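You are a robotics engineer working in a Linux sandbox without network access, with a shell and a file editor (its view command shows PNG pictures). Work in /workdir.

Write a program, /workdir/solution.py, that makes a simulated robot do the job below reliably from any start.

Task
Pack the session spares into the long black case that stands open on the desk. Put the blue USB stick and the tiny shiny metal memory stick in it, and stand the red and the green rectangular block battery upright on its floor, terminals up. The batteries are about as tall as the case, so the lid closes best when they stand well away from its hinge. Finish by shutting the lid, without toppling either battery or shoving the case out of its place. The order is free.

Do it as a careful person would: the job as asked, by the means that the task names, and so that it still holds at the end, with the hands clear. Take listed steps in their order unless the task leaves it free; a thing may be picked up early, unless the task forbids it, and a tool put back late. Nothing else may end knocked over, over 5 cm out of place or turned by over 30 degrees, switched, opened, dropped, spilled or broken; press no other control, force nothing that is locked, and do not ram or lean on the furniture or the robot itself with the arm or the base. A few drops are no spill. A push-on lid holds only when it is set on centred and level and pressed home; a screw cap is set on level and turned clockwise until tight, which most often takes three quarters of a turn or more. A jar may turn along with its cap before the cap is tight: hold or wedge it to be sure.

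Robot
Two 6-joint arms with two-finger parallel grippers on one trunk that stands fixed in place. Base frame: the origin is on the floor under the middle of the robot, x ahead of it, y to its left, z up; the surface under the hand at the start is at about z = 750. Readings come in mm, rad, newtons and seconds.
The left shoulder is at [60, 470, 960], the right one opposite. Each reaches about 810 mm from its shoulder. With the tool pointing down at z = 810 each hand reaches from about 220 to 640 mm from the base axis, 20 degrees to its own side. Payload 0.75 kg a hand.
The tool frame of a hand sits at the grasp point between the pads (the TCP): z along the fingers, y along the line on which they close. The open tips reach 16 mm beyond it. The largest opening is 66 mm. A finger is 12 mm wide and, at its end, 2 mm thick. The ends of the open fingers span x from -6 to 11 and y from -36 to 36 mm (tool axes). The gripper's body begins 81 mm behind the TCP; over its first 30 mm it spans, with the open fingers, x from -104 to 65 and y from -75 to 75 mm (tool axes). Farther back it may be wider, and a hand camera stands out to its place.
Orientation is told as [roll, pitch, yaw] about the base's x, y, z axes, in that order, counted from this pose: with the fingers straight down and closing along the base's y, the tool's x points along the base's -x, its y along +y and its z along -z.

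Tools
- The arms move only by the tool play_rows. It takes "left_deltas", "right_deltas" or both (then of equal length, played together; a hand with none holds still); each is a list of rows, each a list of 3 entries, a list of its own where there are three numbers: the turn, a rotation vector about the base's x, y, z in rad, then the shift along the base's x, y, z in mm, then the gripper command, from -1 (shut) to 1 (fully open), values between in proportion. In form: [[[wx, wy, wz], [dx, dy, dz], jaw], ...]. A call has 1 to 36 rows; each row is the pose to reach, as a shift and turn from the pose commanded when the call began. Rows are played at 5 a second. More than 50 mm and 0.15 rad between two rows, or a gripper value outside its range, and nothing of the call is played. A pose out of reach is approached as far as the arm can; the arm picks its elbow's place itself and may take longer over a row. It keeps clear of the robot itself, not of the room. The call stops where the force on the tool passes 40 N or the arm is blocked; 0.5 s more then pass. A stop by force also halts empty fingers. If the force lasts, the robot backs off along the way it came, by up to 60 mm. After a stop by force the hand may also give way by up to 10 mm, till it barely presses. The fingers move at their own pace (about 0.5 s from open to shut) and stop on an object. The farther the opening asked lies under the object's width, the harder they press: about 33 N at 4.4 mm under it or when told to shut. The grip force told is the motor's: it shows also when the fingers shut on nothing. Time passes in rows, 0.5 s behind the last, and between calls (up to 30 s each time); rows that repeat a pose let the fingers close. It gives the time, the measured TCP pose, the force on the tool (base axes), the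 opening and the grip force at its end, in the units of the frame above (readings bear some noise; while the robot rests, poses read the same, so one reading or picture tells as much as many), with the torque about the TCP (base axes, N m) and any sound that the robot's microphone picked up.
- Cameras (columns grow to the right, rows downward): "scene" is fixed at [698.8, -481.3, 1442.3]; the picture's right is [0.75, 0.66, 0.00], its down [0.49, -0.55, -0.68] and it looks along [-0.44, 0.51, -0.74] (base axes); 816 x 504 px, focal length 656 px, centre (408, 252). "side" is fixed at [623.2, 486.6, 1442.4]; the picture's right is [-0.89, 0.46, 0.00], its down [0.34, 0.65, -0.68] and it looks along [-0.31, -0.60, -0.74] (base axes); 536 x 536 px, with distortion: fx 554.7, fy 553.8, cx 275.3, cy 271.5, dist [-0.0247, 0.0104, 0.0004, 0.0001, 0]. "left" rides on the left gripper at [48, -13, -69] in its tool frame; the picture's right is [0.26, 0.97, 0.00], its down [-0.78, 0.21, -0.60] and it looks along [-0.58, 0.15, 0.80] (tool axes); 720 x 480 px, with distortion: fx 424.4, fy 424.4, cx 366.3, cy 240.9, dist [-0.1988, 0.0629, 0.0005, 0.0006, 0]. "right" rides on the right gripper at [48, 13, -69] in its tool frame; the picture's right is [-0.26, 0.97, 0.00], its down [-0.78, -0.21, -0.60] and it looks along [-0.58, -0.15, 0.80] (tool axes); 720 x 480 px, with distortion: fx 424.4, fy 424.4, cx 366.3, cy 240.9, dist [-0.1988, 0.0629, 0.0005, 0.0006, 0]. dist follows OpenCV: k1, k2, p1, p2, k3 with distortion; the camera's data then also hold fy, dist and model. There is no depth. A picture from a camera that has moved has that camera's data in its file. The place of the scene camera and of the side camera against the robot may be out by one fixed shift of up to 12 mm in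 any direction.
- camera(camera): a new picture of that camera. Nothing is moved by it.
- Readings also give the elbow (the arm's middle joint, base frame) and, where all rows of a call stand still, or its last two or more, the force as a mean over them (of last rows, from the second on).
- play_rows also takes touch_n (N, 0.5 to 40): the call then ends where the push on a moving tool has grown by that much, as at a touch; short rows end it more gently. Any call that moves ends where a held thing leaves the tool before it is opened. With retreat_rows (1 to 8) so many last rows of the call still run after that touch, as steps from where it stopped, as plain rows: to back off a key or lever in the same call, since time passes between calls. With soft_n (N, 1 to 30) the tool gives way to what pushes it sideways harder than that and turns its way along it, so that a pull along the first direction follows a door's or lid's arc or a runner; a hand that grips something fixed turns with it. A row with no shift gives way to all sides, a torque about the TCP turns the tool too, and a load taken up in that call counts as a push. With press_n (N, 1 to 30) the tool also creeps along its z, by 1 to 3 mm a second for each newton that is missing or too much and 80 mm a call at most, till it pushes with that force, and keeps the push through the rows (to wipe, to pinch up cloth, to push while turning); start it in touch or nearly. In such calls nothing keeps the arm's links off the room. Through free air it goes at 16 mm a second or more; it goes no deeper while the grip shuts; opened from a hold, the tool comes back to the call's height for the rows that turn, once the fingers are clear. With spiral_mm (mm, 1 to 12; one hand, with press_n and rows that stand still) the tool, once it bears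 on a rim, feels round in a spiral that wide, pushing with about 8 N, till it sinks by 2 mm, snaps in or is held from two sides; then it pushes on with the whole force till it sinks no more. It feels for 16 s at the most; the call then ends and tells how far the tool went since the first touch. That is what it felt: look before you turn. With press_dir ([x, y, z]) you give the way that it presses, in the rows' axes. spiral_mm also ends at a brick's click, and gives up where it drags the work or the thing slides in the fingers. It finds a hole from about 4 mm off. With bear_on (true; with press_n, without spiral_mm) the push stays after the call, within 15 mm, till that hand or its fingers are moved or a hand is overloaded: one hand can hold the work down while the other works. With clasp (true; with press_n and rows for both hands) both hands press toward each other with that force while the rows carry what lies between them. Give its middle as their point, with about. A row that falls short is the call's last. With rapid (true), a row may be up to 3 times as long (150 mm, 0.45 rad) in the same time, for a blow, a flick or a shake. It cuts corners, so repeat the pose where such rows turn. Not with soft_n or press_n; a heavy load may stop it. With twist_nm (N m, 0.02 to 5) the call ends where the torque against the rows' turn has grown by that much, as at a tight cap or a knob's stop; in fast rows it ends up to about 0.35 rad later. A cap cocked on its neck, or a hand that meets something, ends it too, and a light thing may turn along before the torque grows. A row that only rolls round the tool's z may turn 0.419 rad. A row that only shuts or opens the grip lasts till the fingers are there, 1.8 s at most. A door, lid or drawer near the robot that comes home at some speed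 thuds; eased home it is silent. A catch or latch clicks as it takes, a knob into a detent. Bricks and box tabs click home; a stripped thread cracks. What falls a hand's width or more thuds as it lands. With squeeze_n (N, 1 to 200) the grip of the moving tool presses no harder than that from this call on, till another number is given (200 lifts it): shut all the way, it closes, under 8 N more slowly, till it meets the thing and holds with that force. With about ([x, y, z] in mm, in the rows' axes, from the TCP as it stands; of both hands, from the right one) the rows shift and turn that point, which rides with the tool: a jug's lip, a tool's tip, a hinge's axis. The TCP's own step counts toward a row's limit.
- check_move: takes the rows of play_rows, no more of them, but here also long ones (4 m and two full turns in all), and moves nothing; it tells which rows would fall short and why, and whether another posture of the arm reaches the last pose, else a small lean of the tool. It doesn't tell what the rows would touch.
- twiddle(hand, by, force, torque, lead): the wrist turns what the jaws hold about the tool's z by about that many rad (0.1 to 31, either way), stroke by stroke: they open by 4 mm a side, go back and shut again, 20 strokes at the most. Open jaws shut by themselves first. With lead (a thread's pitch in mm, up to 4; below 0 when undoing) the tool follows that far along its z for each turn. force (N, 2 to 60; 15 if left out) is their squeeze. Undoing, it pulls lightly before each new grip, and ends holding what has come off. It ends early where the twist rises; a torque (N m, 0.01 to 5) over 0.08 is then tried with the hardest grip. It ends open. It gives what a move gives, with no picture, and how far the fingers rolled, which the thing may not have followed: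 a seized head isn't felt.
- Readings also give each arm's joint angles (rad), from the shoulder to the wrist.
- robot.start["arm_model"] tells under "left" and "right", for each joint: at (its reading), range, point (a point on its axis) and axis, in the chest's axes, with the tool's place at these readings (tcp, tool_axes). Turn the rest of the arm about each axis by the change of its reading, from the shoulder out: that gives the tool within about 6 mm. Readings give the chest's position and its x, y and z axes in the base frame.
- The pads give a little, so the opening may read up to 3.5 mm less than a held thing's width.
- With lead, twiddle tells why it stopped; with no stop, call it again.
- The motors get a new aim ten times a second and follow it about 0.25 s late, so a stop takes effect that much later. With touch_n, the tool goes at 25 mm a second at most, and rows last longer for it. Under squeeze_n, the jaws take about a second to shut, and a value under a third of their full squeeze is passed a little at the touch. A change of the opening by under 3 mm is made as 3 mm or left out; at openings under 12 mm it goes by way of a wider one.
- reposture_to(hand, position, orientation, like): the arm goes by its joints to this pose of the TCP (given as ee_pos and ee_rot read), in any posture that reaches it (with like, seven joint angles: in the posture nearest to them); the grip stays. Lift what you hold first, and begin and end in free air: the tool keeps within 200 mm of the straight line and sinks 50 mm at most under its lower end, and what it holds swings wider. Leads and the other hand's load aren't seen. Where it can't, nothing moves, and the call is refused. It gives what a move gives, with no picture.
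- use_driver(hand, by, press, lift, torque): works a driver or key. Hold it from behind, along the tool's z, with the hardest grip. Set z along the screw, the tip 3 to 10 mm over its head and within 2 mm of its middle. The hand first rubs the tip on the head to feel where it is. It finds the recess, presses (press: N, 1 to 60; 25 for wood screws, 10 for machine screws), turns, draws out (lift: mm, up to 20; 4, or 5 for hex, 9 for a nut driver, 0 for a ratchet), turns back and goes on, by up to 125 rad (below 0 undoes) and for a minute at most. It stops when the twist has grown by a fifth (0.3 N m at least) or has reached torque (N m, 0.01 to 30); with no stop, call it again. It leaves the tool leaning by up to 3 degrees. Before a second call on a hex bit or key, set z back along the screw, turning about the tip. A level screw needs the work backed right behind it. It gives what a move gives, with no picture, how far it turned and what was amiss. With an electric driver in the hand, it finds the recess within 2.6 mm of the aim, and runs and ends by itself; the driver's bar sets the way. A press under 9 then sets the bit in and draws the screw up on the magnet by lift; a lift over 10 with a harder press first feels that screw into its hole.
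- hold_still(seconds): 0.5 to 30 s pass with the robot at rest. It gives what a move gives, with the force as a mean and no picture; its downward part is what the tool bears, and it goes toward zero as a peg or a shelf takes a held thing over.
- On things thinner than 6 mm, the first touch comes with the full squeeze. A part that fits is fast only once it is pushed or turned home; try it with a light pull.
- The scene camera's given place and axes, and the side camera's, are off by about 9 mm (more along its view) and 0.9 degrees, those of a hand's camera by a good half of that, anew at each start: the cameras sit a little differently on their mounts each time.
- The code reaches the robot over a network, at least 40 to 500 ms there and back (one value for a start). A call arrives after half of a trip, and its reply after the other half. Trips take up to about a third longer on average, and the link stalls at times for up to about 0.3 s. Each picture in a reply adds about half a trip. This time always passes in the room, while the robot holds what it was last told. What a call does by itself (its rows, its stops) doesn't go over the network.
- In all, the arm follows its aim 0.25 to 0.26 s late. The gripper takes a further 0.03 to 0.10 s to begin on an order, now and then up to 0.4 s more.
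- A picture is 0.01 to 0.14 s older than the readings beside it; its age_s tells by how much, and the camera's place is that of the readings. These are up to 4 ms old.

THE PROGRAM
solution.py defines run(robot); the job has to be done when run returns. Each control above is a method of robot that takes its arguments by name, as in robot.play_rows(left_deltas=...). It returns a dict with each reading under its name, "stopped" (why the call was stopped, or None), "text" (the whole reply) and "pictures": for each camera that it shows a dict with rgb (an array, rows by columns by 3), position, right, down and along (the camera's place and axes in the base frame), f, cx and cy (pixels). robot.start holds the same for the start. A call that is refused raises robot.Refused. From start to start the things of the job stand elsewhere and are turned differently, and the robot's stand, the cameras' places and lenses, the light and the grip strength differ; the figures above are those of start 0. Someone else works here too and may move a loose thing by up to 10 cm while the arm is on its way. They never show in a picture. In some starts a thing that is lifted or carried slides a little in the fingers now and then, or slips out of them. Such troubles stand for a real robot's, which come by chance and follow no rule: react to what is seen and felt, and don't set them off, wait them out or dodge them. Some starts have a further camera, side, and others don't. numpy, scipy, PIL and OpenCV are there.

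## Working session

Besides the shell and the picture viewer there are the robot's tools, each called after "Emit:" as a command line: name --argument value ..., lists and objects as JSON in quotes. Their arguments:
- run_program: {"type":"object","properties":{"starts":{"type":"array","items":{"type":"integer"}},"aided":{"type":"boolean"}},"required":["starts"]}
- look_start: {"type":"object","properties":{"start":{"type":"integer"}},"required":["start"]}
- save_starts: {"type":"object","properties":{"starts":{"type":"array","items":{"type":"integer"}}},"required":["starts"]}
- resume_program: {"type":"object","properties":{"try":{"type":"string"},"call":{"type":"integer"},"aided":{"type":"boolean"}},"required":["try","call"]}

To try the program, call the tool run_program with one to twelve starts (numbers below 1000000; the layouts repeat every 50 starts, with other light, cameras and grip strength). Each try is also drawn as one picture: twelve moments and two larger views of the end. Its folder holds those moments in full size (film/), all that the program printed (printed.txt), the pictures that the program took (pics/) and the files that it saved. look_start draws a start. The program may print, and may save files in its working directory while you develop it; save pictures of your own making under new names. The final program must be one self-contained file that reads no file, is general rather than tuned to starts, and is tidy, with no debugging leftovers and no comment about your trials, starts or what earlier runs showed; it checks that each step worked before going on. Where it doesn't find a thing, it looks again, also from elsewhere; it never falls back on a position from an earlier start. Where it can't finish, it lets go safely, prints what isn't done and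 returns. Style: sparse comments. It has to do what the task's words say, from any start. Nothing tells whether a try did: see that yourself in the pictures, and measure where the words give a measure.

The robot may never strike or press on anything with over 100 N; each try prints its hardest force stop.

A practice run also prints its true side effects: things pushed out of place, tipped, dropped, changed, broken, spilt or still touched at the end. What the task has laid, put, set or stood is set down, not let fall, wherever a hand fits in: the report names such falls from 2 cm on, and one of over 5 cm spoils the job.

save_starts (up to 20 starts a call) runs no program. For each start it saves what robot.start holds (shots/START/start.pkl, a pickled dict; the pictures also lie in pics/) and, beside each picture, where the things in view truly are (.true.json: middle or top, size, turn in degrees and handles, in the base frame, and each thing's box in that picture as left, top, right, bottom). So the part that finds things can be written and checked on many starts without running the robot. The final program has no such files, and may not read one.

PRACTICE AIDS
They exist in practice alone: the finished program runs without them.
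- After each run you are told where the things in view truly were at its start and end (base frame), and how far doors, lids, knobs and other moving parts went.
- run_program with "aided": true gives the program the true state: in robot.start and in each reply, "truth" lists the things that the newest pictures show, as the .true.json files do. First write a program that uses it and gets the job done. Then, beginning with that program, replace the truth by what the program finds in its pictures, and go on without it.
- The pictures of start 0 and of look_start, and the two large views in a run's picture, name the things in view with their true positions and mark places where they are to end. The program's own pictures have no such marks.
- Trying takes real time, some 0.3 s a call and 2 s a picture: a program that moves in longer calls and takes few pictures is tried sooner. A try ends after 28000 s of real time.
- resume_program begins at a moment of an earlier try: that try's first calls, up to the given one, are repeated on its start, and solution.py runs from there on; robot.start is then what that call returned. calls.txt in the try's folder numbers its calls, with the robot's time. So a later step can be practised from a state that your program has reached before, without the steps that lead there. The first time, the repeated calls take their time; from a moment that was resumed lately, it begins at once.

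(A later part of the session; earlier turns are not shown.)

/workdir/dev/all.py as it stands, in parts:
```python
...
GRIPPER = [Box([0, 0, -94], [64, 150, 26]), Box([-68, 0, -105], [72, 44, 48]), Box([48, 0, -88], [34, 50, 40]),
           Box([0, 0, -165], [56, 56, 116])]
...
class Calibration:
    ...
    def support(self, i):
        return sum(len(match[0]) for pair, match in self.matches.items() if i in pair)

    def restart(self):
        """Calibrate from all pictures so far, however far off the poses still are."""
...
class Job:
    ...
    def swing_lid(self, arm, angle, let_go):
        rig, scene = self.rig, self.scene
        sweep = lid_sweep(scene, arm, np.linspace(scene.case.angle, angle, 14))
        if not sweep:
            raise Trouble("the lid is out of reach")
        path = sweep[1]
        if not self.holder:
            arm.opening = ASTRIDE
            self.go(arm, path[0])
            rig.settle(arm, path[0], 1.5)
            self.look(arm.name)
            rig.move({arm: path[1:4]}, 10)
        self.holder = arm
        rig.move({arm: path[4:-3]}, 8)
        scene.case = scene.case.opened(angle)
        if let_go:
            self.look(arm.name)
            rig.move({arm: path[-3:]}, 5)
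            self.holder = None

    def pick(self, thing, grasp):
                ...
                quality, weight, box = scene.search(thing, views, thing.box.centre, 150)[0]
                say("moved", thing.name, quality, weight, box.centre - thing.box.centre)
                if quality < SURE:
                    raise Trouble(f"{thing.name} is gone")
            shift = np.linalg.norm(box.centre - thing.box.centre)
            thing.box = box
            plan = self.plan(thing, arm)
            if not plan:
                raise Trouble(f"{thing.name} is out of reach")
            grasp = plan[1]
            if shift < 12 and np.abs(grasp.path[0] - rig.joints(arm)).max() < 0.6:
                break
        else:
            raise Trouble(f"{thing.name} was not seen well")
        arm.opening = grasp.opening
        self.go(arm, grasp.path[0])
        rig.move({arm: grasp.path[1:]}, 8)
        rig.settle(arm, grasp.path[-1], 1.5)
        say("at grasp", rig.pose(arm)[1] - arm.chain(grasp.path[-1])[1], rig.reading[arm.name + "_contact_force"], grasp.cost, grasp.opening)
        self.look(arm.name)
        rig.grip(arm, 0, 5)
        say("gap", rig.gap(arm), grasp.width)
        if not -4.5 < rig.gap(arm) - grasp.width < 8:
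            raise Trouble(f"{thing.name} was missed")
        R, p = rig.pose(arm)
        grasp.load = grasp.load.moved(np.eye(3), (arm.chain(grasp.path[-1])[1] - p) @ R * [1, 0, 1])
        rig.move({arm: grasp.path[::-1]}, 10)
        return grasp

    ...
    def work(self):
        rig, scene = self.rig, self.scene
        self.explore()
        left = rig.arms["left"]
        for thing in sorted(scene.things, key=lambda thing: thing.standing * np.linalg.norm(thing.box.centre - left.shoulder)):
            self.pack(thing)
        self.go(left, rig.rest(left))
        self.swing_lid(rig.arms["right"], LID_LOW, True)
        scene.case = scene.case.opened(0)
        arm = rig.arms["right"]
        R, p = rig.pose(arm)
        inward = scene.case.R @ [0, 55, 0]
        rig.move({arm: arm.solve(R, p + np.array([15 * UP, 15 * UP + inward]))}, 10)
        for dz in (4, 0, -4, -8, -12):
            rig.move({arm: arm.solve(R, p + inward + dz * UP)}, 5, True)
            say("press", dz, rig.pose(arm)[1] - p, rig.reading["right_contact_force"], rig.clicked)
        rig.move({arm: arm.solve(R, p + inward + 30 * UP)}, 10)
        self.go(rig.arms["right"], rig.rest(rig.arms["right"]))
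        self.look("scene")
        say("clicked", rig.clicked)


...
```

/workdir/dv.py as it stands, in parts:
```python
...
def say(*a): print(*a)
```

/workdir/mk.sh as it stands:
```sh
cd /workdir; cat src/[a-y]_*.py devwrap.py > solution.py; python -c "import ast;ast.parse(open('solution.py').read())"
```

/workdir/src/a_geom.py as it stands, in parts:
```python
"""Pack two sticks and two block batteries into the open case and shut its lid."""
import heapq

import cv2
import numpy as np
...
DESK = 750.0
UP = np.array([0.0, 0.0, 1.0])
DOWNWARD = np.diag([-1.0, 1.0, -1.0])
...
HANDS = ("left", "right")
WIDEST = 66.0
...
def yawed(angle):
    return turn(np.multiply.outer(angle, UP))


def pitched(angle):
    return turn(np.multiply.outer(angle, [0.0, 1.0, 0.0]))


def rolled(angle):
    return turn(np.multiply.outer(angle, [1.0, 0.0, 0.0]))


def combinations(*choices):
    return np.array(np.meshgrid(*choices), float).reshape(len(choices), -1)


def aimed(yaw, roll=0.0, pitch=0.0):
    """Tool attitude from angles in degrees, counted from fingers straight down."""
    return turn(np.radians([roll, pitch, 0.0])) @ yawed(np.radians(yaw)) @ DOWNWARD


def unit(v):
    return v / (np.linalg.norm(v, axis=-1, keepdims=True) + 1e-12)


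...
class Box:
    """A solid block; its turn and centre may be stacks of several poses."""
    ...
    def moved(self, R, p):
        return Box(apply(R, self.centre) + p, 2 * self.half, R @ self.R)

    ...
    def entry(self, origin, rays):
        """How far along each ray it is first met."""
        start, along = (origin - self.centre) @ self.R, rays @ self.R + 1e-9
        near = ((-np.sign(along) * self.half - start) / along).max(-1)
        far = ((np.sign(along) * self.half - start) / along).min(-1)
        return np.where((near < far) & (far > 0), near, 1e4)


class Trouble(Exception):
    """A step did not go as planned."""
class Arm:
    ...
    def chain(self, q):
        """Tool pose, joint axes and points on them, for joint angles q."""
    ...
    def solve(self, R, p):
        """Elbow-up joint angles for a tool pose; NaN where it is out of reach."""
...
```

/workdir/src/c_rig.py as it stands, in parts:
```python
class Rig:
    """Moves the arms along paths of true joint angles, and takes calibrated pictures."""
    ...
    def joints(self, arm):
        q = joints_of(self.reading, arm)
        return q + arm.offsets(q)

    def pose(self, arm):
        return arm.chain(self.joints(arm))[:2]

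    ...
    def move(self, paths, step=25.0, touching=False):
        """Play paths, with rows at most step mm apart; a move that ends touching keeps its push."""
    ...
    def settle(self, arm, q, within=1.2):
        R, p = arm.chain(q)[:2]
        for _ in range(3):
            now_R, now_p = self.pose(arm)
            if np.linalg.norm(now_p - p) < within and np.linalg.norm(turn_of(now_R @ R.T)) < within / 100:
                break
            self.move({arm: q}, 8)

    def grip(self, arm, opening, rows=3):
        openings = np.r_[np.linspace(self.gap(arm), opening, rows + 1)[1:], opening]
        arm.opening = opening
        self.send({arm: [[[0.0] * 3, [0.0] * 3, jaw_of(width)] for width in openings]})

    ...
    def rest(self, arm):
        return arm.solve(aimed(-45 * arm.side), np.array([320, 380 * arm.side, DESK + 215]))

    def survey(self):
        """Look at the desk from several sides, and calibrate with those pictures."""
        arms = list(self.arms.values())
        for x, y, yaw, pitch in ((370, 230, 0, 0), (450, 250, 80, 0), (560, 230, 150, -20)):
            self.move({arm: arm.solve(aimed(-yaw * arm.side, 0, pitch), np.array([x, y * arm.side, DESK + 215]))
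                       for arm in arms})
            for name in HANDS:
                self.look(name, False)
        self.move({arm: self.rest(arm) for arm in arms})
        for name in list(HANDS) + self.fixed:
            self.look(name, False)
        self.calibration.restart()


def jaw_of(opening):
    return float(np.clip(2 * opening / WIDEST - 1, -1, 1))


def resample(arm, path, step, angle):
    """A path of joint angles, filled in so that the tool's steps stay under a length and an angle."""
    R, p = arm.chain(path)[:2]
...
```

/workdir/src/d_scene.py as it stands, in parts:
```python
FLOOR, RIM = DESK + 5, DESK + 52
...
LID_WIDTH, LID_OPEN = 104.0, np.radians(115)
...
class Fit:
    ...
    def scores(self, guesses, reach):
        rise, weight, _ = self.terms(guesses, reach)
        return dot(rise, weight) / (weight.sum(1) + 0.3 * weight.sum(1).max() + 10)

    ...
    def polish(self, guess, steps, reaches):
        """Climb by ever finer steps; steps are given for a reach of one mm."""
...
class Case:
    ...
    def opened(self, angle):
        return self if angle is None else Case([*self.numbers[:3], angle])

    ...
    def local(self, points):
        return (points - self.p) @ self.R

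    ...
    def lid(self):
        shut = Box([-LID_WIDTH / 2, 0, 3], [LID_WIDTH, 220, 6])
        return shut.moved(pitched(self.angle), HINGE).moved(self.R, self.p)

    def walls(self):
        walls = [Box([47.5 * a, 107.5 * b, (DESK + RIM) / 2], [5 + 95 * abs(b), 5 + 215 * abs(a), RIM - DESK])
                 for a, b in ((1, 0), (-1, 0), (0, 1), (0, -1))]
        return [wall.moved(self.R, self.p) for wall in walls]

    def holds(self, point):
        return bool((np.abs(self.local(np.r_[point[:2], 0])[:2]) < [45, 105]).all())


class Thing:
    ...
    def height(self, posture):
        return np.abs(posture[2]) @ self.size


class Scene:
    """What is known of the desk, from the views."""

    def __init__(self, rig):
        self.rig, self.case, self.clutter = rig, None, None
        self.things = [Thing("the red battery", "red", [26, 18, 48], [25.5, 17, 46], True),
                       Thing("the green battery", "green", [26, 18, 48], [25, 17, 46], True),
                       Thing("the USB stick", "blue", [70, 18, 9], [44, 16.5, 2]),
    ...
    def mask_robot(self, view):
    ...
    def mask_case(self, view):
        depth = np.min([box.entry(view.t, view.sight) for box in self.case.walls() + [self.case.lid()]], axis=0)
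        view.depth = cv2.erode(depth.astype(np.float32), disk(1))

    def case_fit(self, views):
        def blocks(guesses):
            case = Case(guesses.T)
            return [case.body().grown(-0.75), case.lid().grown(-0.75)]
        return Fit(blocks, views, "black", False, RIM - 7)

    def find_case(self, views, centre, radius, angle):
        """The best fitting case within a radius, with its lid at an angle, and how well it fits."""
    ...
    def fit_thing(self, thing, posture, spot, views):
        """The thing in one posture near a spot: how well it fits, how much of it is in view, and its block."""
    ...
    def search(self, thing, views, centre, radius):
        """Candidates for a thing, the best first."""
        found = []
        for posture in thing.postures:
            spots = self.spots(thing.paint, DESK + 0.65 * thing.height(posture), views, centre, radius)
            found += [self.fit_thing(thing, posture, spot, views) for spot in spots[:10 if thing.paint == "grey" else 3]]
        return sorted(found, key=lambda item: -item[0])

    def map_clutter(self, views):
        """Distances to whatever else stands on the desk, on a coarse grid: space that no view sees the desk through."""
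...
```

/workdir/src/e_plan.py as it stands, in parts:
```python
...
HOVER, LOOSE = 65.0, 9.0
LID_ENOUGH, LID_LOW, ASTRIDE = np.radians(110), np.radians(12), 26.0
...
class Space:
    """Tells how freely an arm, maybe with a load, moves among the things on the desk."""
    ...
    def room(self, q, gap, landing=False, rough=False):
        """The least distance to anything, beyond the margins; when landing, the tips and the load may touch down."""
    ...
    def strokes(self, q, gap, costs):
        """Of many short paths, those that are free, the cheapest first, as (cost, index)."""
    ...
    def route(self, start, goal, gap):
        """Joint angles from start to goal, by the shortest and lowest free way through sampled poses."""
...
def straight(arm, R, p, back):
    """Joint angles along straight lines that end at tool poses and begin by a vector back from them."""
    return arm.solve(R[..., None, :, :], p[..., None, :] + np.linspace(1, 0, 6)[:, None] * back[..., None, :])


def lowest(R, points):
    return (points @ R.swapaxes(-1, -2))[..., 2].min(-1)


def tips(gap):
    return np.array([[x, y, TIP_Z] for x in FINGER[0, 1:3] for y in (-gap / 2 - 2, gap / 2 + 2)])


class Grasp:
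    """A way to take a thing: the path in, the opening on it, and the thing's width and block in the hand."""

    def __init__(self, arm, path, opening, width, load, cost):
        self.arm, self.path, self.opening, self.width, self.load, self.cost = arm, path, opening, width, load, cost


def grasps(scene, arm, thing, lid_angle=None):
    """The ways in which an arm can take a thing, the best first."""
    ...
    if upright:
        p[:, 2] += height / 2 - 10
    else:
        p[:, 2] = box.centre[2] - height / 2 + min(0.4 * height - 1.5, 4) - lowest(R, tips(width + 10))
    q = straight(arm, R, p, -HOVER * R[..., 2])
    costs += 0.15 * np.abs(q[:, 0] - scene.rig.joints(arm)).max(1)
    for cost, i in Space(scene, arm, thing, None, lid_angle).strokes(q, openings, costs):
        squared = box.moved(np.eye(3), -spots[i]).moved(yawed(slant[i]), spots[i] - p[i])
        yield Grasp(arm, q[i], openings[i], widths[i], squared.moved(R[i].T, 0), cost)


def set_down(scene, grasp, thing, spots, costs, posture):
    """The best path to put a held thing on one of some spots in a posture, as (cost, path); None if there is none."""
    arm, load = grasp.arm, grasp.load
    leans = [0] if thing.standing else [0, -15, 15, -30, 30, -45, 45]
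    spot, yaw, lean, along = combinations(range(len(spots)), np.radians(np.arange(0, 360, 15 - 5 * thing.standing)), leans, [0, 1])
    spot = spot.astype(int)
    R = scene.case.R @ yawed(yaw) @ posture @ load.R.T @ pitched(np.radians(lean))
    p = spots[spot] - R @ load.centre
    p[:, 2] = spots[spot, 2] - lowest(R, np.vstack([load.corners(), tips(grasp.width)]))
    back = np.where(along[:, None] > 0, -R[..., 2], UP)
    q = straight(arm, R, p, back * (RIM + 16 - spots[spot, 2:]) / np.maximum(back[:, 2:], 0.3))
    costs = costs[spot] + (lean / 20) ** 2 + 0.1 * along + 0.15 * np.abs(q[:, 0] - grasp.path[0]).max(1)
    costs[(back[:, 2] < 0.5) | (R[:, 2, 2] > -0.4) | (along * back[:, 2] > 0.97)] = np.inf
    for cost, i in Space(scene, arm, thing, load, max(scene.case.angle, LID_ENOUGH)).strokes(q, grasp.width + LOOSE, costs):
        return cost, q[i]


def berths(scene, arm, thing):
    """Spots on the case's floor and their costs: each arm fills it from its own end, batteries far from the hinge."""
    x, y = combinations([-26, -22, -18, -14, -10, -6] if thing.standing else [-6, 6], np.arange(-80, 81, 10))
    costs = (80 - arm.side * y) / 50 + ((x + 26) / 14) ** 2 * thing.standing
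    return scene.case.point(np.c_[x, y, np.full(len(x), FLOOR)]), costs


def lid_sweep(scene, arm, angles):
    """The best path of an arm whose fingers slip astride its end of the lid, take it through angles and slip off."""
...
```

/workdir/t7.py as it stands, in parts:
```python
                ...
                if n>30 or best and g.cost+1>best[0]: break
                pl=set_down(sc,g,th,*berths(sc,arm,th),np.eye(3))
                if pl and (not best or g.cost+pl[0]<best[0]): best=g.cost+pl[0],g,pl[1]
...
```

View /workdir/dev/m.png

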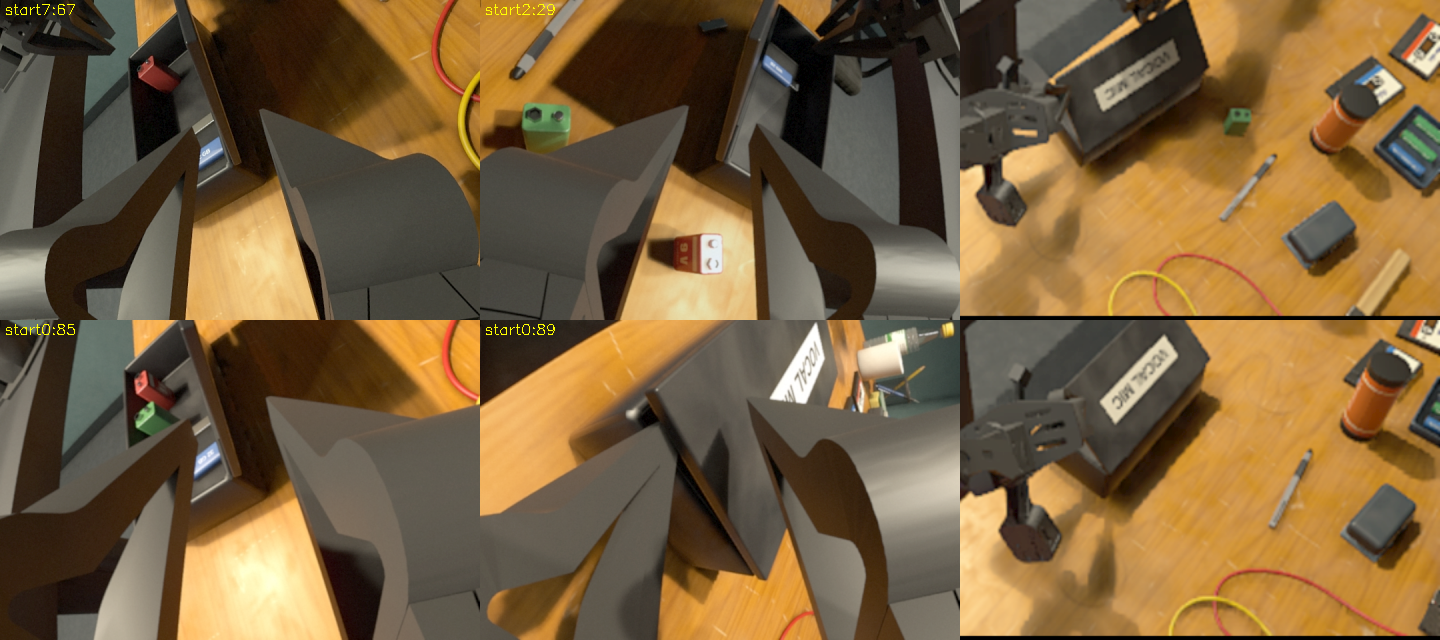

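```bash
cd /workdir; python - <<'E'
s=open('src/c_rig.py').read()
a=s.index("    def survey(self):"); b=s.index("def jaw_of")
s=s[:a]+'''    def survey(self):
        """Look at the desk from several sides, calibrate with the pictures, and return those that could be placed."""
        arms, views = list(self.arms.values()), self.calibration.views
        calibrated = bool(self.calibration.matches)
        first = len(views) * calibrated
        for x, y, yaw, pitch in ((370, 230, 0, 0), (450, 250, 80, 0), (560, 230, 150, -20)):
            self.move({arm: arm.solve(aimed(-yaw * arm.side, 0, pitch), np.array([x, y * arm.side, DESK + 215]))
                       for arm in arms})
            for name in HANDS:
                self.look(name, calibrated)
        self.move({arm: self.rest(arm) for arm in arms})
        for name in list(HANDS) + self.fixed:
            self.look(name, calibrated)
        if calibrated:
            return views[first:]
        self.calibration.restart()
        return [view for i, view in enumerate(views) if self.calibration.support(i)]


'''+s[b:]
open('src/c_rig.py','w').write(s)
s=open('src/e_plan.py').read()
s+='''

def desk_spots(scene, arm):
    """Spots on the desk beside the case that an arm reaches with ease, and their costs."""
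    x, y = combinations([-20, 15, 50], [190, 230, 270, 310])
    return scene.case.point(np.c_[x, arm.side * y, np.full(len(x), DESK)]), np.abs(y - 230) / 80


def vantage(scene, point, arms):
    """The arm and joint angles that give a hand's camera the best sight of a point; None if there are none."""
    yaw, tilt, roll, far = combinations(np.arange(0, 360, 20), np.arange(-30, 31, 15), [-25, 0, 25], [1, 1.5])
    R = yawed(np.radians(yaw)) @ rolled(np.radians(roll)) @ pitched(np.radians(tilt)) @ DOWNWARD
    p = point - far[:, None] * (R @ [-45, 0, 125])
    sight = unit(p + R @ GRIPPER[2].centre - point)
    hidden = np.min([box.entry(point, sight) for box in scene.case.walls() + [scene.case.lid()]], axis=0) < 300
    options = []
    for arm in arms:
        q = np.repeat(arm.solve(R, p)[:, None], 2, 1)
        costs = np.where(hidden, np.inf, 8 * (1 - sight[:, 2]) + 2 * far + 0.2 * np.abs(q[:, 0] - scene.rig.joints(arm)).max(1))
        options += [(cost, arm, q[i, 0]) for cost, i in islice(Space(scene, arm).strokes(q, WIDEST + 20, costs), 1)]
    return min(options, key=lambda option: option[0])[1:] if options else None
'''
open('src/e_plan.py','w').write(s)
s=open('src/a_geom.py').read()
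s=s.replace("import heapq\n","import heapq\nfrom itertools import islice\n")
open('src/a_geom.py','w').write(s)
E
cat > src/f_job.py <<'E'


SURE = 0.5


class Job:
    def __init__(self, robot):
        self.rig = Rig(robot)
        self.scene = Scene(self.rig)
        self.arms = list(self.rig.arms.values())
        self.holder = self.grasp = None
        self.shut = False

    def look(self, name):
        view = self.rig.look(name)
        self.scene.mask_robot(view)
        self.scene.mask_case(view)
        return view

    def go(self, arm, goal):
        if self.grasp and self.grasp.arm is arm:
            space, gap, step = Space(self.scene, arm, self.grasp.thing, self.grasp.load), self.rig.gap(arm), 20
        else:
            space, gap, step = Space(self.scene, arm), max(arm.opening, self.rig.gap(arm)), 28
        self.rig.move({arm: space.route(self.rig.joints(arm), goal, gap)}, step)

    def park(self, arm):
        if np.abs(self.rig.joints(arm) - self.rig.rest(arm)).max() > 0.15:
            self.go(arm, self.rig.rest(arm))

    def look_at(self, points):
        views = []
        for point in points:
            found = vantage(self.scene, point, [arm for arm in self.arms if arm.opening])
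            if found:
                arm, q = found
                self.park(self.rig.other(arm))
                self.go(arm, q)
                if arm.opening < WIDEST:
                    self.rig.grip(arm, WIDEST, 1)
                views.append(self.look(arm.name))
        return views

    def look_inside(self):
        return self.look_at(self.scene.case.point([[-10, y, FLOOR + 5] for y in (55, -55)]))

    def explore(self):
        """Find the case, the things and the clutter anew."""
        scene, known = self.scene, self.scene.case
        views = self.rig.survey()
        for view in views:
            scene.mask_robot(view)
        scene.case, score = scene.find_case(views, known.p if known else [430, 0], 100 if known else 180, LID_OPEN)
        say("case", scene.case.numbers, score)
        for view in views:
            scene.mask_case(view)
        loose = [thing for thing in scene.things if not thing.packed and not (self.grasp and self.grasp.thing is thing)]
        for thing in loose:
            self.find(thing, views)
        scene.map_clutter(views)
        rounds = [[[-10, 55], [-10, -55]], [[110, 70], [110, -70], [-55, 130], [-55, -130]],
                  [[x, y] for y in (330, -330) for x in (0, 170)]]
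        for spots in rounds:
            if all(thing.box for thing in loose):
                break
            views += self.look_at(scene.case.point(np.insert(spots, 2, FLOOR + 5, 1)))
            for thing in loose:
                if not thing.box:
                    self.find(thing, views)

    def find(self, thing, views):
        found = self.scene.search(thing, views, self.scene.case.p, 520)
        thing.box = found[0][2] if found and found[0][0] > SURE else None
        say("find", thing.name, [(q, w, b.centre) for q, w, b in found[:2]])

    def plan(self, thing, arm, target, lid_angle=None):
        """The cheapest grasp by which an arm brings a thing to a target, as (cost, grasp); None if there is none."""
        best = None
        for grasp in islice(grasps(self.scene, arm, thing, lid_angle), 30):
            if best and grasp.cost + 1 > best[0]:
                break
            landing = set_down(self.scene, grasp, *target)
            if landing and (not best or grasp.cost + landing[0] < best[0]):
                best = grasp.cost + landing[0], grasp
        return best

    def choose(self, thing):
        """A grasp, its target, and whether the lid must be held out of the way. The desk serves as a halfway stop."""
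        scene = self.scene
        for posture in [None] + thing.postures + [posture.T for posture in thing.postures[1:]]:
            options = []
            for arm in self.arms:
                target = (*berths(scene, arm, thing), np.eye(3)) if posture is None else (*desk_spots(scene, arm), posture)
                plan = self.plan(thing, arm, target)
                options += [(*plan, target, False)] if plan else []
                if not plan or plan[1].cost > 2.5:
                    plan = self.plan(thing, arm, target, LID_LOW)
                    options += [(plan[0] + 2, plan[1], target, True)] if plan else []
            say("choose", thing.name, posture is None, [(o[0], o[1].cost, o[1].arm.name, o[3]) for o in options])
            if options:
                return min(options, key=lambda option: option[0])[1:]
        raise Trouble(f"{thing.name} is out of reach")

    def swing_lid(self, arm, angle, let_go):
        rig, scene = self.rig, self.scene
        self.park(rig.other(arm))
        sweep = lid_sweep(scene, arm, np.linspace(scene.case.angle, angle, 14))
        if not sweep:
            raise Trouble("the lid is out of reach")
        path = sweep[1]
        if not self.holder:
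            arm.opening = ASTRIDE
            self.go(arm, path[0])
            rig.settle(arm, path[0], 1.5)
            self.watch([self.look(arm.name), self.look("scene")])
            rig.move({arm: path[1:4]}, 10)
        self.holder = arm
        rig.move({arm: path[4:-3]}, 8)
        scene.case = scene.case.opened(angle)
        if let_go:
            rig.move({arm: path[-3:]}, 5)
            self.holder = None

    def watch(self, views):
        fit, case = self.scene.case_fit(views), self.scene.case
        guess = fit.polish(case.numbers, [1, 1, 0.006, 0], [3, 1.5, 0.7])
        say("watch", fit.scores(np.array([case.numbers, guess]), 4.0) * 100, (guess - case.numbers) * [1, 1, 57, 57])

    def confirm(self, thing, arm, within):
        view = self.look(arm.name)
        quality, weight, box = self.scene.fit_thing(thing, thing.posture(), thing.box.centre, [view])
        say("confirm", thing.name, quality, weight, box.centre - thing.box.centre)
        if quality < SURE or np.linalg.norm(box.centre - thing.box.centre) > within:
            raise Trouble(f"{thing.name} is not where it was")
        return box

    def pick(self, grasp, target):
        rig, arm, thing = self.rig, grasp.arm, grasp.thing
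        arm.opening = max(grasp.opening, 45)
        self.go(arm, grasp.path[0])
        thing.box = self.confirm(thing, arm, 15)
        plan = self.plan(thing, arm, target)
        if not plan:
            raise Trouble(f"{thing.name} is out of reach")
        grasp = plan[1]
        arm.opening = grasp.opening
        self.go(arm, grasp.path[0])
        rig.move({arm: grasp.path[1:3]}, 10)
        self.confirm(thing, arm, 4)
        rig.move({arm: grasp.path[3:]}, 8)
        rig.settle(arm, grasp.path[-1], 1.5)
        say("at grasp", rig.pose(arm)[1] - arm.chain(grasp.path[-1])[1], rig.reading[arm.name + "_contact_force"], grasp.cost, grasp.opening)
        rig.grip(arm, 0, 5)
        say("gap", rig.gap(arm), grasp.width)
        if not -4.5 < rig.gap(arm) - grasp.width < 8:
            raise Trouble(f"{thing.name} was missed")
        R, p = rig.pose(arm)
        grasp.load = grasp.load.moved(np.eye(3), (arm.chain(grasp.path[-1])[1] - p) @ R * [1, 0, 1])
        self.grasp, thing.box = grasp, None
        rig.move({arm: grasp.path[::-1]}, 10)

    def holding(self):
        return self.grasp and self.grasp.arm.opening == 0 and self.rig.gap(self.grasp.arm) > self.grasp.width - 5

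    def put(self, target):
        rig, scene, grasp = self.rig, self.scene, self.grasp
        arm, thing = grasp.arm, grasp.thing
        self.park(rig.other(arm))
        landing = set_down(scene, grasp, *target)
        if not landing:
            raise Trouble(f"there is no room for {thing.name}")
        cost, path = landing
        self.go(arm, path[0])
        rig.settle(arm, path[0], 1.5)
        self.watch([self.look(arm.name), self.look("scene")])
        if not self.holding():
            raise Trouble(f"{thing.name} has slipped out")
        R, p = arm.chain(path[-1])[:2]
        rig.move({arm: np.vstack([path[1:], arm.solve(R, p - UP)])}, 8, True)
        say("down", rig.pose(arm)[1] - p, rig.reading[arm.name + "_contact_force"], cost, rig.gap(arm))
        if rig.pose(arm)[1][2] > p[2] + 12:
            raise Trouble(f"{thing.name} came down on something")
        rig.grip(arm, max(grasp.width, rig.gap(arm)) + LOOSE, 4)
        self.grasp, thing.box = None, thing.settled(grasp.load.moved(R, p), target[0][0, 2])
        thing.packed = scene.case.holds(thing.box.centre)
        say("put", scene.case.local(thing.box.centre))
        rig.move({arm: path[::-1]}, 10)

    def pack(self, thing):
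        if self.grasp:
            return self.put((*berths(self.scene, self.grasp.arm, self.grasp.thing), np.eye(3)))
        grasp, target, lower = self.choose(thing)
        other = self.rig.other(grasp.arm)
        if lower:
            self.swing_lid(other, LID_LOW, False)
        else:
            self.park(other)
        self.pick(grasp, target)
        if lower:
            self.swing_lid(other, LID_OPEN, True)
        self.put(target)

    def inspect(self):
        """Check that all lies or stands in the case as it should."""
        views = self.look_inside()
        for thing in self.scene.things:
            quality, weight, box = self.scene.fit_thing(thing, np.eye(3), thing.box.centre, views)
            say("inspect", thing.name, quality, weight, box.centre - thing.box.centre)

    def shut_lid(self):
        rig, scene, arm = self.rig, self.scene, self.rig.arms["right"]
        self.swing_lid(arm, LID_LOW, True)
        scene.case = scene.case.opened(0)
        say("clicked", rig.clicked)
        R, p = rig.pose(arm)
        inward = scene.case.R @ [0, 55, 0]
        rig.move({arm: arm.solve(R, p + np.array([15 * UP, 15 * UP + inward]))}, 10)
        for dz in (4, 0, -4, -8):
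            rig.move({arm: arm.solve(R, p + inward + dz * UP)}, 5, True)
            say("press", dz, lowest(R, tips(ASTRIDE)) + rig.pose(arm)[1][2], rig.reading["right_contact_force"], rig.clicked)
        rig.move({arm: arm.solve(R, p + inward + 30 * UP)}, 10)
        self.shut = True

    def back_off(self):
        """Take the hands out from wherever a step broke off, and leave the lid open."""
        rig = self.rig
        if not self.holding():
            self.grasp = None
        for arm in self.arms:
            if arm.opening == 0 and not self.grasp:
                rig.grip(arm, min(rig.gap(arm) + 12, WIDEST), 2)
            R, p = rig.pose(arm)
            if arm is not self.holder and Space(self.scene, arm).room(rig.joints(arm), rig.gap(arm)) < 15:
                path = straight(arm, R, p, -50 * R[:, 2])[::-1]
                rig.move({arm: path[np.isfinite(path).all(1)]}, 10)
        if self.holder:
            self.swing_lid(self.holder, LID_OPEN, True)
        for arm in self.arms:
            self.park(arm)
            arm.opening = arm.opening and WIDEST

    def step(self):
        things, left = self.scene.things, self.rig.arms["left"]
        waiting = [thing for thing in things if thing.box and not thing.packed]
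        if self.grasp or waiting:
            self.pack(min(waiting, key=lambda thing: thing.standing * np.linalg.norm(thing.box.centre - left.shoulder), default=None))
        elif all(thing.packed for thing in things):
            self.inspect()
            self.shut_lid()
        else:
            raise Trouble("not all things were found")

    def work(self):
        unsure, troubles = True, 0
        while not self.shut and troubles < 4:
            try:
                if unsure:
                    if troubles:
                        self.back_off()
                    self.explore()
                    unsure = False
                self.step()
            except Trouble as trouble:
                print(trouble)
                say("TROUBLE", trouble)
                unsure, troubles = True, troubles + 1
        for arm in self.arms:
            self.park(arm)


def run(robot):
    Job(robot).work()
E
python - <<'E'
s=open('/workdir/src/e_plan.py').read()
s=s.replace('''    def __init__(self, arm, path, opening, width, load, cost):
        self.arm, self.path, self.opening, self.width, self.load, self.cost = arm, path, opening, width, load, cost''','''    def __init__(self, arm, thing, path, opening, width, load, cost):
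        self.arm, self.thing, self.path, self.opening = arm, thing, path, opening
        self.width, self.load, self.cost = width, load, cost''')
s=s.replace("yield Grasp(arm, q[i]","yield Grasp(arm, thing, q[i]")
s=s.replace("def set_down(scene, grasp, thing, spots","def set_down(scene, grasp, spots").replace("arm, load = grasp.arm, grasp.load","arm, thing, load = grasp.arm, grasp.thing, grasp.load")
open('/workdir/src/e_plan.py','w').write(s)
s=open('/workdir/src/d_scene.py').read()
s=s.replace('''        return np.abs(posture[2]) @ self.size
''','''        return np.abs(posture[2]) @ self.size

    def posture(self):
        return max(self.postures, key=lambda posture: abs(posture[2] @ self.box.R[2]))

    def settled(self, box, base):
        """Its block after it is let go on a level; a stick let go at a slant lies down flat."""
        R = box.R if self.standing else yawed(np.arctan2(box.R[1, 0], box.R[0, 0]))
        return Box([*box.centre[:2], base + self.height(R) / 2], self.size, R)
''')
open('/workdir/src/d_scene.py','w').write(s)
E
sed -i 's/set_down(sc,g,th,/set_down(sc,g,/' t7.py; sh mk.sh
```

```text
(no output)
```

Emit:
run_program --starts '[7,2,12,1,3,4]'

```text
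start 7: the program ran to its end; ended at 270 s after 109 calls; force stops 0; side effects: none; picture: runs/012_start7/film.png
truly, at the start (base frame, mm): usb stick middle [324.0, -273.0, 754.0], turned -46.0 degrees; microphone case inside top [380.0, 0.0, 755.0], turned -90.0 degrees; memory stick middle [431.0, -213.0, 752.0], turned 50.0 degrees; block battery middle [318.0, 142.0, 774.0], turned -99.0 degrees; block battery middle [524.0, 94.0, 774.0], turned -133.0 degrees; microphone case lid middle [455.0, 0.0, 848.0], turned to 115.0 degrees (shut 0.0, open 115.0); microphone case middle [380.0, 0.0, 776.0], turned -90.0 degrees; percussion shaker middle [615.0, 185.0, 805.0], turned -90.0 degrees; touch stylus middle [590.0, 50.0, 754.0], turned -85.0 degrees
truly, at the end (base frame, mm): usb stick middle [396.0, -55.0, 759.0], turned 2.0 degrees; microphone case inside top [382.0, 1.0, 755.0], turned -90.0 degrees; memory stick middle [387.0, -14.0, 757.0], turned -179.0 degrees; block battery middle [360.0, -82.0, 779.0], turned 173.0 degrees; block battery middle [372.0, 60.0, 779.0], turned -89.0 degrees; microphone case lid middle [380.0, 1.0, 806.0], turned to 1.1 degrees (shut 0.0, open 115.0); microfibre cloth middle [471.0, -549.0, 753.0], its own corners [[305.0, -379.0, 753.0], [303.0, -703.0, 754.0], [626.0, -711.0, 753.0], [628.0, -388.0, 755.0]], 100% lying open; cassette middle [605.0, 290.0, 755.0], turned -96.0 degrees; cassette middle [620.0, 420.0, 755.0], turned -86.0 degrees; percussion shaker middle [615.0, 185.0, 805.0], turned -90.0 degrees; microphone case middle [382.0, 1.0, 776.0], turned -90.0 degrees; rechargeable battery middle [700.0, 301.0, 761.0], turned 0.0 degrees; green patch lead middle [699.0, -266.0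, 771.0]; rechargeable battery middle [700.0, 269.0, 761.0], turned 0.0 degrees; battery tray middle [700.0, 270.0, 758.0], turned -90.0 degrees
truly, parts that move: microphone case lid turns from 0 (shut) to 115 (open) degrees: 115 at the start, 0.9 to 115 on the way, 1.1 at the end; tape stop key slides from 0 (shut) to 4 (open) mm: -0 at the start, -0 to -0 on the way, -0 at the end; tape rewind key slides from 0 (shut) to 4 (open) mm: -0 at the start, -0 to -0 on the way, -0 at the end

start 2: the program ran to its end; ended at 382 s after 144 calls; force stops 0; side effects: none; picture: runs/012_start2/film.png
truly, at the start (base frame, mm): usb stick middle [403.0, -369.0, 754.0], turned 1.0 degrees; microphone case inside top [430.0, -50.0, 755.0], turned -90.0 degrees; memory stick middle [525.0, -114.0, 752.0], turned -121.0 degrees; block battery middle [463.0, 119.0, 774.0], turned 111.0 degrees; block battery middle [590.0, 90.0, 774.0], turned 30.0 degrees; microphone case lid middle [505.0, -50.0, 848.0], turned to 115.0 degrees (shut 0.0, open 115.0); microphone case middle [430.0, -50.0, 776.0], turned -90.0 degrees; percussion shaker middle [665.0, 135.0, 805.0], turned -90.0 degrees; touch stylus middle [640.0, -1.0, 754.0], turned -85.0 degrees; cassette middle [655.0, 240.0, 755.0], turned -96.0 degrees
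truly, at the end (base frame, mm): usb stick middle [432.0, -108.0, 759.0], turned -179.0 degrees; microphone case inside top [434.0, -48.0, 755.0], turned -89.0 degrees; memory stick middle [441.0, -65.0, 757.0], turned -178.0 degrees; block battery middle [413.0, 24.0, 779.0], turned -179.0 degrees; block battery middle [421.0, -29.0, 779.0], turned 78.0 degrees; microphone case lid middle [433.0, -48.0, 806.0], turned to 1.0 degrees (shut 0.0, open 115.0); microfibre cloth middle [520.0, -599.0, 753.0], its own corners [[355.0, -430.0, 753.0], [353.0, -753.0, 754.0], [676.0, -761.0, 753.0], [678.0, -438.0, 755.0]], 100% lying open; microphone case middle [434.0, -48.0, 776.0], turned -89.0 degrees; cassette middle [670.0, 370.0, 755.0], turned -86.0 degrees; mug middle [675.0, 520.0, 797.0], turned 50.0 degrees; cassette middle [655.0, 240.0, 755.0], turned -96.0 degrees
truly, parts that move: microphone case lid turns from 0 (shut) to 115 (open) degrees: 115 at the start, 0.9 to 115 on the way, 1 at the end; tape stop key slides from 0 (shut) to 4 (open) mm: -0 at the start, -0 to -0 on the way, -0 at the end

start 12: the program ran to its end; ended at 405 s after 158 calls; force stops 0; side effects: none; picture: runs/012_start12/film.png
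truly, at the start (base frame, mm): usb stick middle [427.0, -337.0, 754.0], turned 169.0 degrees; microphone case inside top [480.0, -50.0, 755.0], turned -90.0 degrees; memory stick middle [597.0, -203.0, 752.0], turned 121.0 degrees; block battery middle [463.0, 179.0, 774.0], turned -10.0 degrees; block battery middle [522.0, 145.0, 774.0], turned -171.0 degrees; microphone case lid middle [555.0, -50.0, 848.0], turned to 115.0 degrees (shut 0.0, open 115.0); microphone case middle [480.0, -50.0, 776.0], turned -90.0 degrees; percussion shaker middle [715.0, 135.0, 805.0], turned -90.0 degrees; touch stylus middle [690.0, -1.0, 754.0], turned -85.0 degrees
truly, at the end (base frame, mm): usb stick middle [472.0, -108.0, 759.0], turned -179.0 degrees; microphone case inside top [482.0, -49.0, 755.0], turned -90.0 degrees; memory stick middle [491.0, -78.0, 757.0], turned 10.0 degrees; block battery middle [460.0, 20.0, 779.0], turned 1.0 degrees; block battery middle [477.0, -13.0, 779.0], turned 110.0 degrees; microphone case lid middle [480.0, -49.0, 806.0], turned to 1.2 degrees (shut 0.0, open 115.0); microfibre cloth middle [570.0, -599.0, 753.0], its own corners [[405.0, -430.0, 753.0], [403.0, -753.0, 754.0], [726.0, -761.0, 753.0], [728.0, -438.0, 755.0]], 100% lying open; microphone case middle [482.0, -49.0, 776.0], turned -90.0 degrees
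truly, parts that move: microphone case lid turns from 0 (shut) to 115 (open) degrees: 115 at the start, 0.9 to 115 on the way, 1.2 at the end
stopped in row 8 (left hand): the held thing left the tool; the commanded pose is now the measured one
the left arm fell short

start 1: the program ran to its end; ended at 337 s after 134 calls; force stops 0; side effects: none; picture: runs/012_start1/film.png
truly, at the start (base frame, mm): usb stick middle [443.0, -202.0, 754.0], turned -78.0 degrees; microphone case inside top [480.0, 0.0, 755.0], turned -90.0 degrees; memory stick middle [587.0, -253.0, 752.0], turned 20.0 degrees; block battery middle [414.0, 247.0, 774.0], turned -137.0 degrees; block battery middle [615.0, 158.0, 774.0], turned -10.0 degrees; microphone case lid middle [555.0, 0.0, 848.0], turned to 115.0 degrees (shut 0.0, open 115.0); microphone case middle [480.0, 0.0, 776.0], turned -90.0 degrees; percussion shaker middle [715.0, 185.0, 805.0], turned -90.0 degrees
truly, at the end (base frame, mm): usb stick middle [494.0, -55.0, 759.0], turned 6.0 degrees; microphone case inside top [483.0, 5.0, 755.0], turned -89.0 degrees; memory stick middle [484.0, -17.0, 757.0], turned 15.0 degrees; block battery middle [462.0, 74.0, 779.0], turned -179.0 degrees; block battery middle [468.0, 22.0, 779.0], turned 1.0 degrees; microphone case lid middle [481.0, 5.0, 806.0], turned to 1.1 degrees (shut 0.0, open 115.0); microfibre cloth middle [570.0, -549.0, 753.0], its own corners [[405.0, -380.0, 753.0], [403.0, -703.0, 754.0], [726.0, -711.0, 753.0], [728.0, -388.0, 755.0]], 100% lying open
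truly, parts that move: microphone case lid turns from 0 (shut) to 115 (open) degrees: 115 at the start, 0.9 to 115 on the way, 1.1 at the end

start 3: the program ran to its end; ended at 316 s after 138 calls; force stops 0; side effects: none; picture: runs/012_start3/film.png
truly, at the start (base frame, mm): usb stick middle [473.0, -170.0, 754.0], turned 60.0 degrees; microphone case inside top [430.0, 0.0, 755.0], turned -90.0 degrees; memory stick middle [460.0, -312.0, 752.0], turned -115.0 degrees; block battery middle [372.0, 228.0, 774.0], turned 94.0 degrees; block battery middle [565.0, 188.0, 774.0], turned 3.0 degrees; microphone case lid middle [505.0, 0.0, 848.0], turned to 115.0 degrees (shut 0.0, open 115.0); microphone case middle [430.0, 0.0, 776.0], turned -90.0 degrees; percussion shaker middle [665.0, 185.0, 805.0], turned -90.0 degrees; cassette middle [655.0, 290.0, 755.0], turned -96.0 degrees; touch stylus middle [640.0, 50.0, 754.0], turned -85.0 degrees; screen cleaning pad middle [735.0, 70.0, 764.0], turned -98.0 degrees; rechargeable battery middle [750.0, 239.0, 761.0], turned 0.0 degrees; cassette middle [670.0, 420.0, 755.0], turned -86.0 degrees
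truly, at the end (base frame, mm): usb stick middle [445.0, -59.0, 759.0], turned 0.0 degrees; microphone case inside top [431.0, 2.0, 755.0], turned -90.0 degrees; memory stick middle [436.0, -17.0, 757.0], turned 1.0 degrees; block battery middle [401.0, 70.0, 779.0], turned 1.0 degrees; block battery middle [412.0, 22.0, 779.0], turned 2.0 degrees; microphone case lid middle [429.0, 2.0, 806.0], turned to 1.0 degrees (shut 0.0, open 115.0); microfibre cloth middle [521.0, -549.0, 753.0], its own corners [[355.0, -379.0, 753.0], [353.0, -703.0, 754.0], [676.0, -711.0, 753.0], [678.0, -388.0, 755.0]], 100% lying open; cassette middle [655.0, 290.0, 755.0], turned -96.0 degrees; percussion shaker middle [665.0, 185.0, 805.0], turned -90.0 degrees; microphone case middle [431.0, 2.0, 776.0], turned -90.0 degrees
truly, parts that move: microphone case lid turns from 0 (shut) to 115 (open) degrees: 115 at the start, 0.8 to 115 on the way, 1 at the end
the green battery is not where it was

start 4: the program ran to its end; ended at 255 s after 115 calls; force stops 0; side effects: none; picture: runs/012_start4/film.png
truly, at the start (base frame, mm): usb stick middle [404.0, -160.0, 754.0], turned 173.0 degrees; microphone case inside top [380.0, 0.0, 755.0], turned -90.0 degrees; memory stick middle [458.0, -223.0, 752.0], turned -5.0 degrees; block battery middle [386.0, 167.0, 774.0], turned -138.0 degrees; block battery middle [472.0, 136.0, 774.0], turned 62.0 degrees; microphone case lid middle [455.0, 0.0, 848.0], turned to 115.0 degrees (shut 0.0, open 115.0); microphone case middle [380.0, 0.0, 776.0], turned -90.0 degrees; percussion shaker middle [615.0, 185.0, 805.0], turned -90.0 degrees; touch stylus middle [590.0, 50.0, 754.0], turned -85.0 degrees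; cassette middle [605.0, 290.0, 755.0], turned -96.0 degrees
truly, at the end (base frame, mm): usb stick middle [382.0, -51.0, 759.0], turned 180.0 degrees; microphone case inside top [381.0, 1.0, 755.0], turned -90.0 degrees; memory stick middle [387.0, -7.0, 757.0], turned 0.0 degrees; block battery middle [357.0, 73.0, 779.0], turned 1.0 degrees; block battery middle [365.0, 32.0, 779.0], turned -174.0 degrees; microphone case lid middle [379.0, 1.0, 806.0], turned to 1.0 degrees (shut 0.0, open 115.0); microfibre cloth middle [471.0, -549.0, 753.0], its own corners [[305.0, -379.0, 753.0], [303.0, -703.0, 754.0], [626.0, -711.0, 753.0], [628.0, -388.0, 755.0]], 100% lying open; cassette middle [605.0, 290.0, 755.0], turned -96.0 degrees; cassette middle [620.0, 420.0, 755.0], turned -86.0 degrees; mug middle [625.0, 570.0, 797.0], turned 50.0 degrees; percussion shaker middle [615.0, 185.0, 805.0], turned -90.0 degrees; green patch lead middle [699.0, -266.0, 771.0]; microphone case middle [381.0, 1.0, 776.0], turned -90.0 degrees; lid middle [630.0, 690.0, 960.0], turned -90.0 degrees; tape stop key middle [722.0, 376.0, 795.0], slid to -0.0 (shut 0.0, open 4.0); tape play key middle [722.0, 420.0, 795.0], slid to -0.0 (shut 0.0, open 4.0)
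truly, parts that move: microphone case lid turns from 0 (shut) to 115 (open) degrees: 115 at the start, 0.9 to 115 on the way, 1 at the end; tape stop key slides from 0 (shut) to 4 (open) mm: -0 at the start, -0 to -0 on the way, -0 at the end; tape play key slides from 0 (shut) to 4 (open) mm: -0 at the start, -0 to -0 on the way, -0 at the end
```

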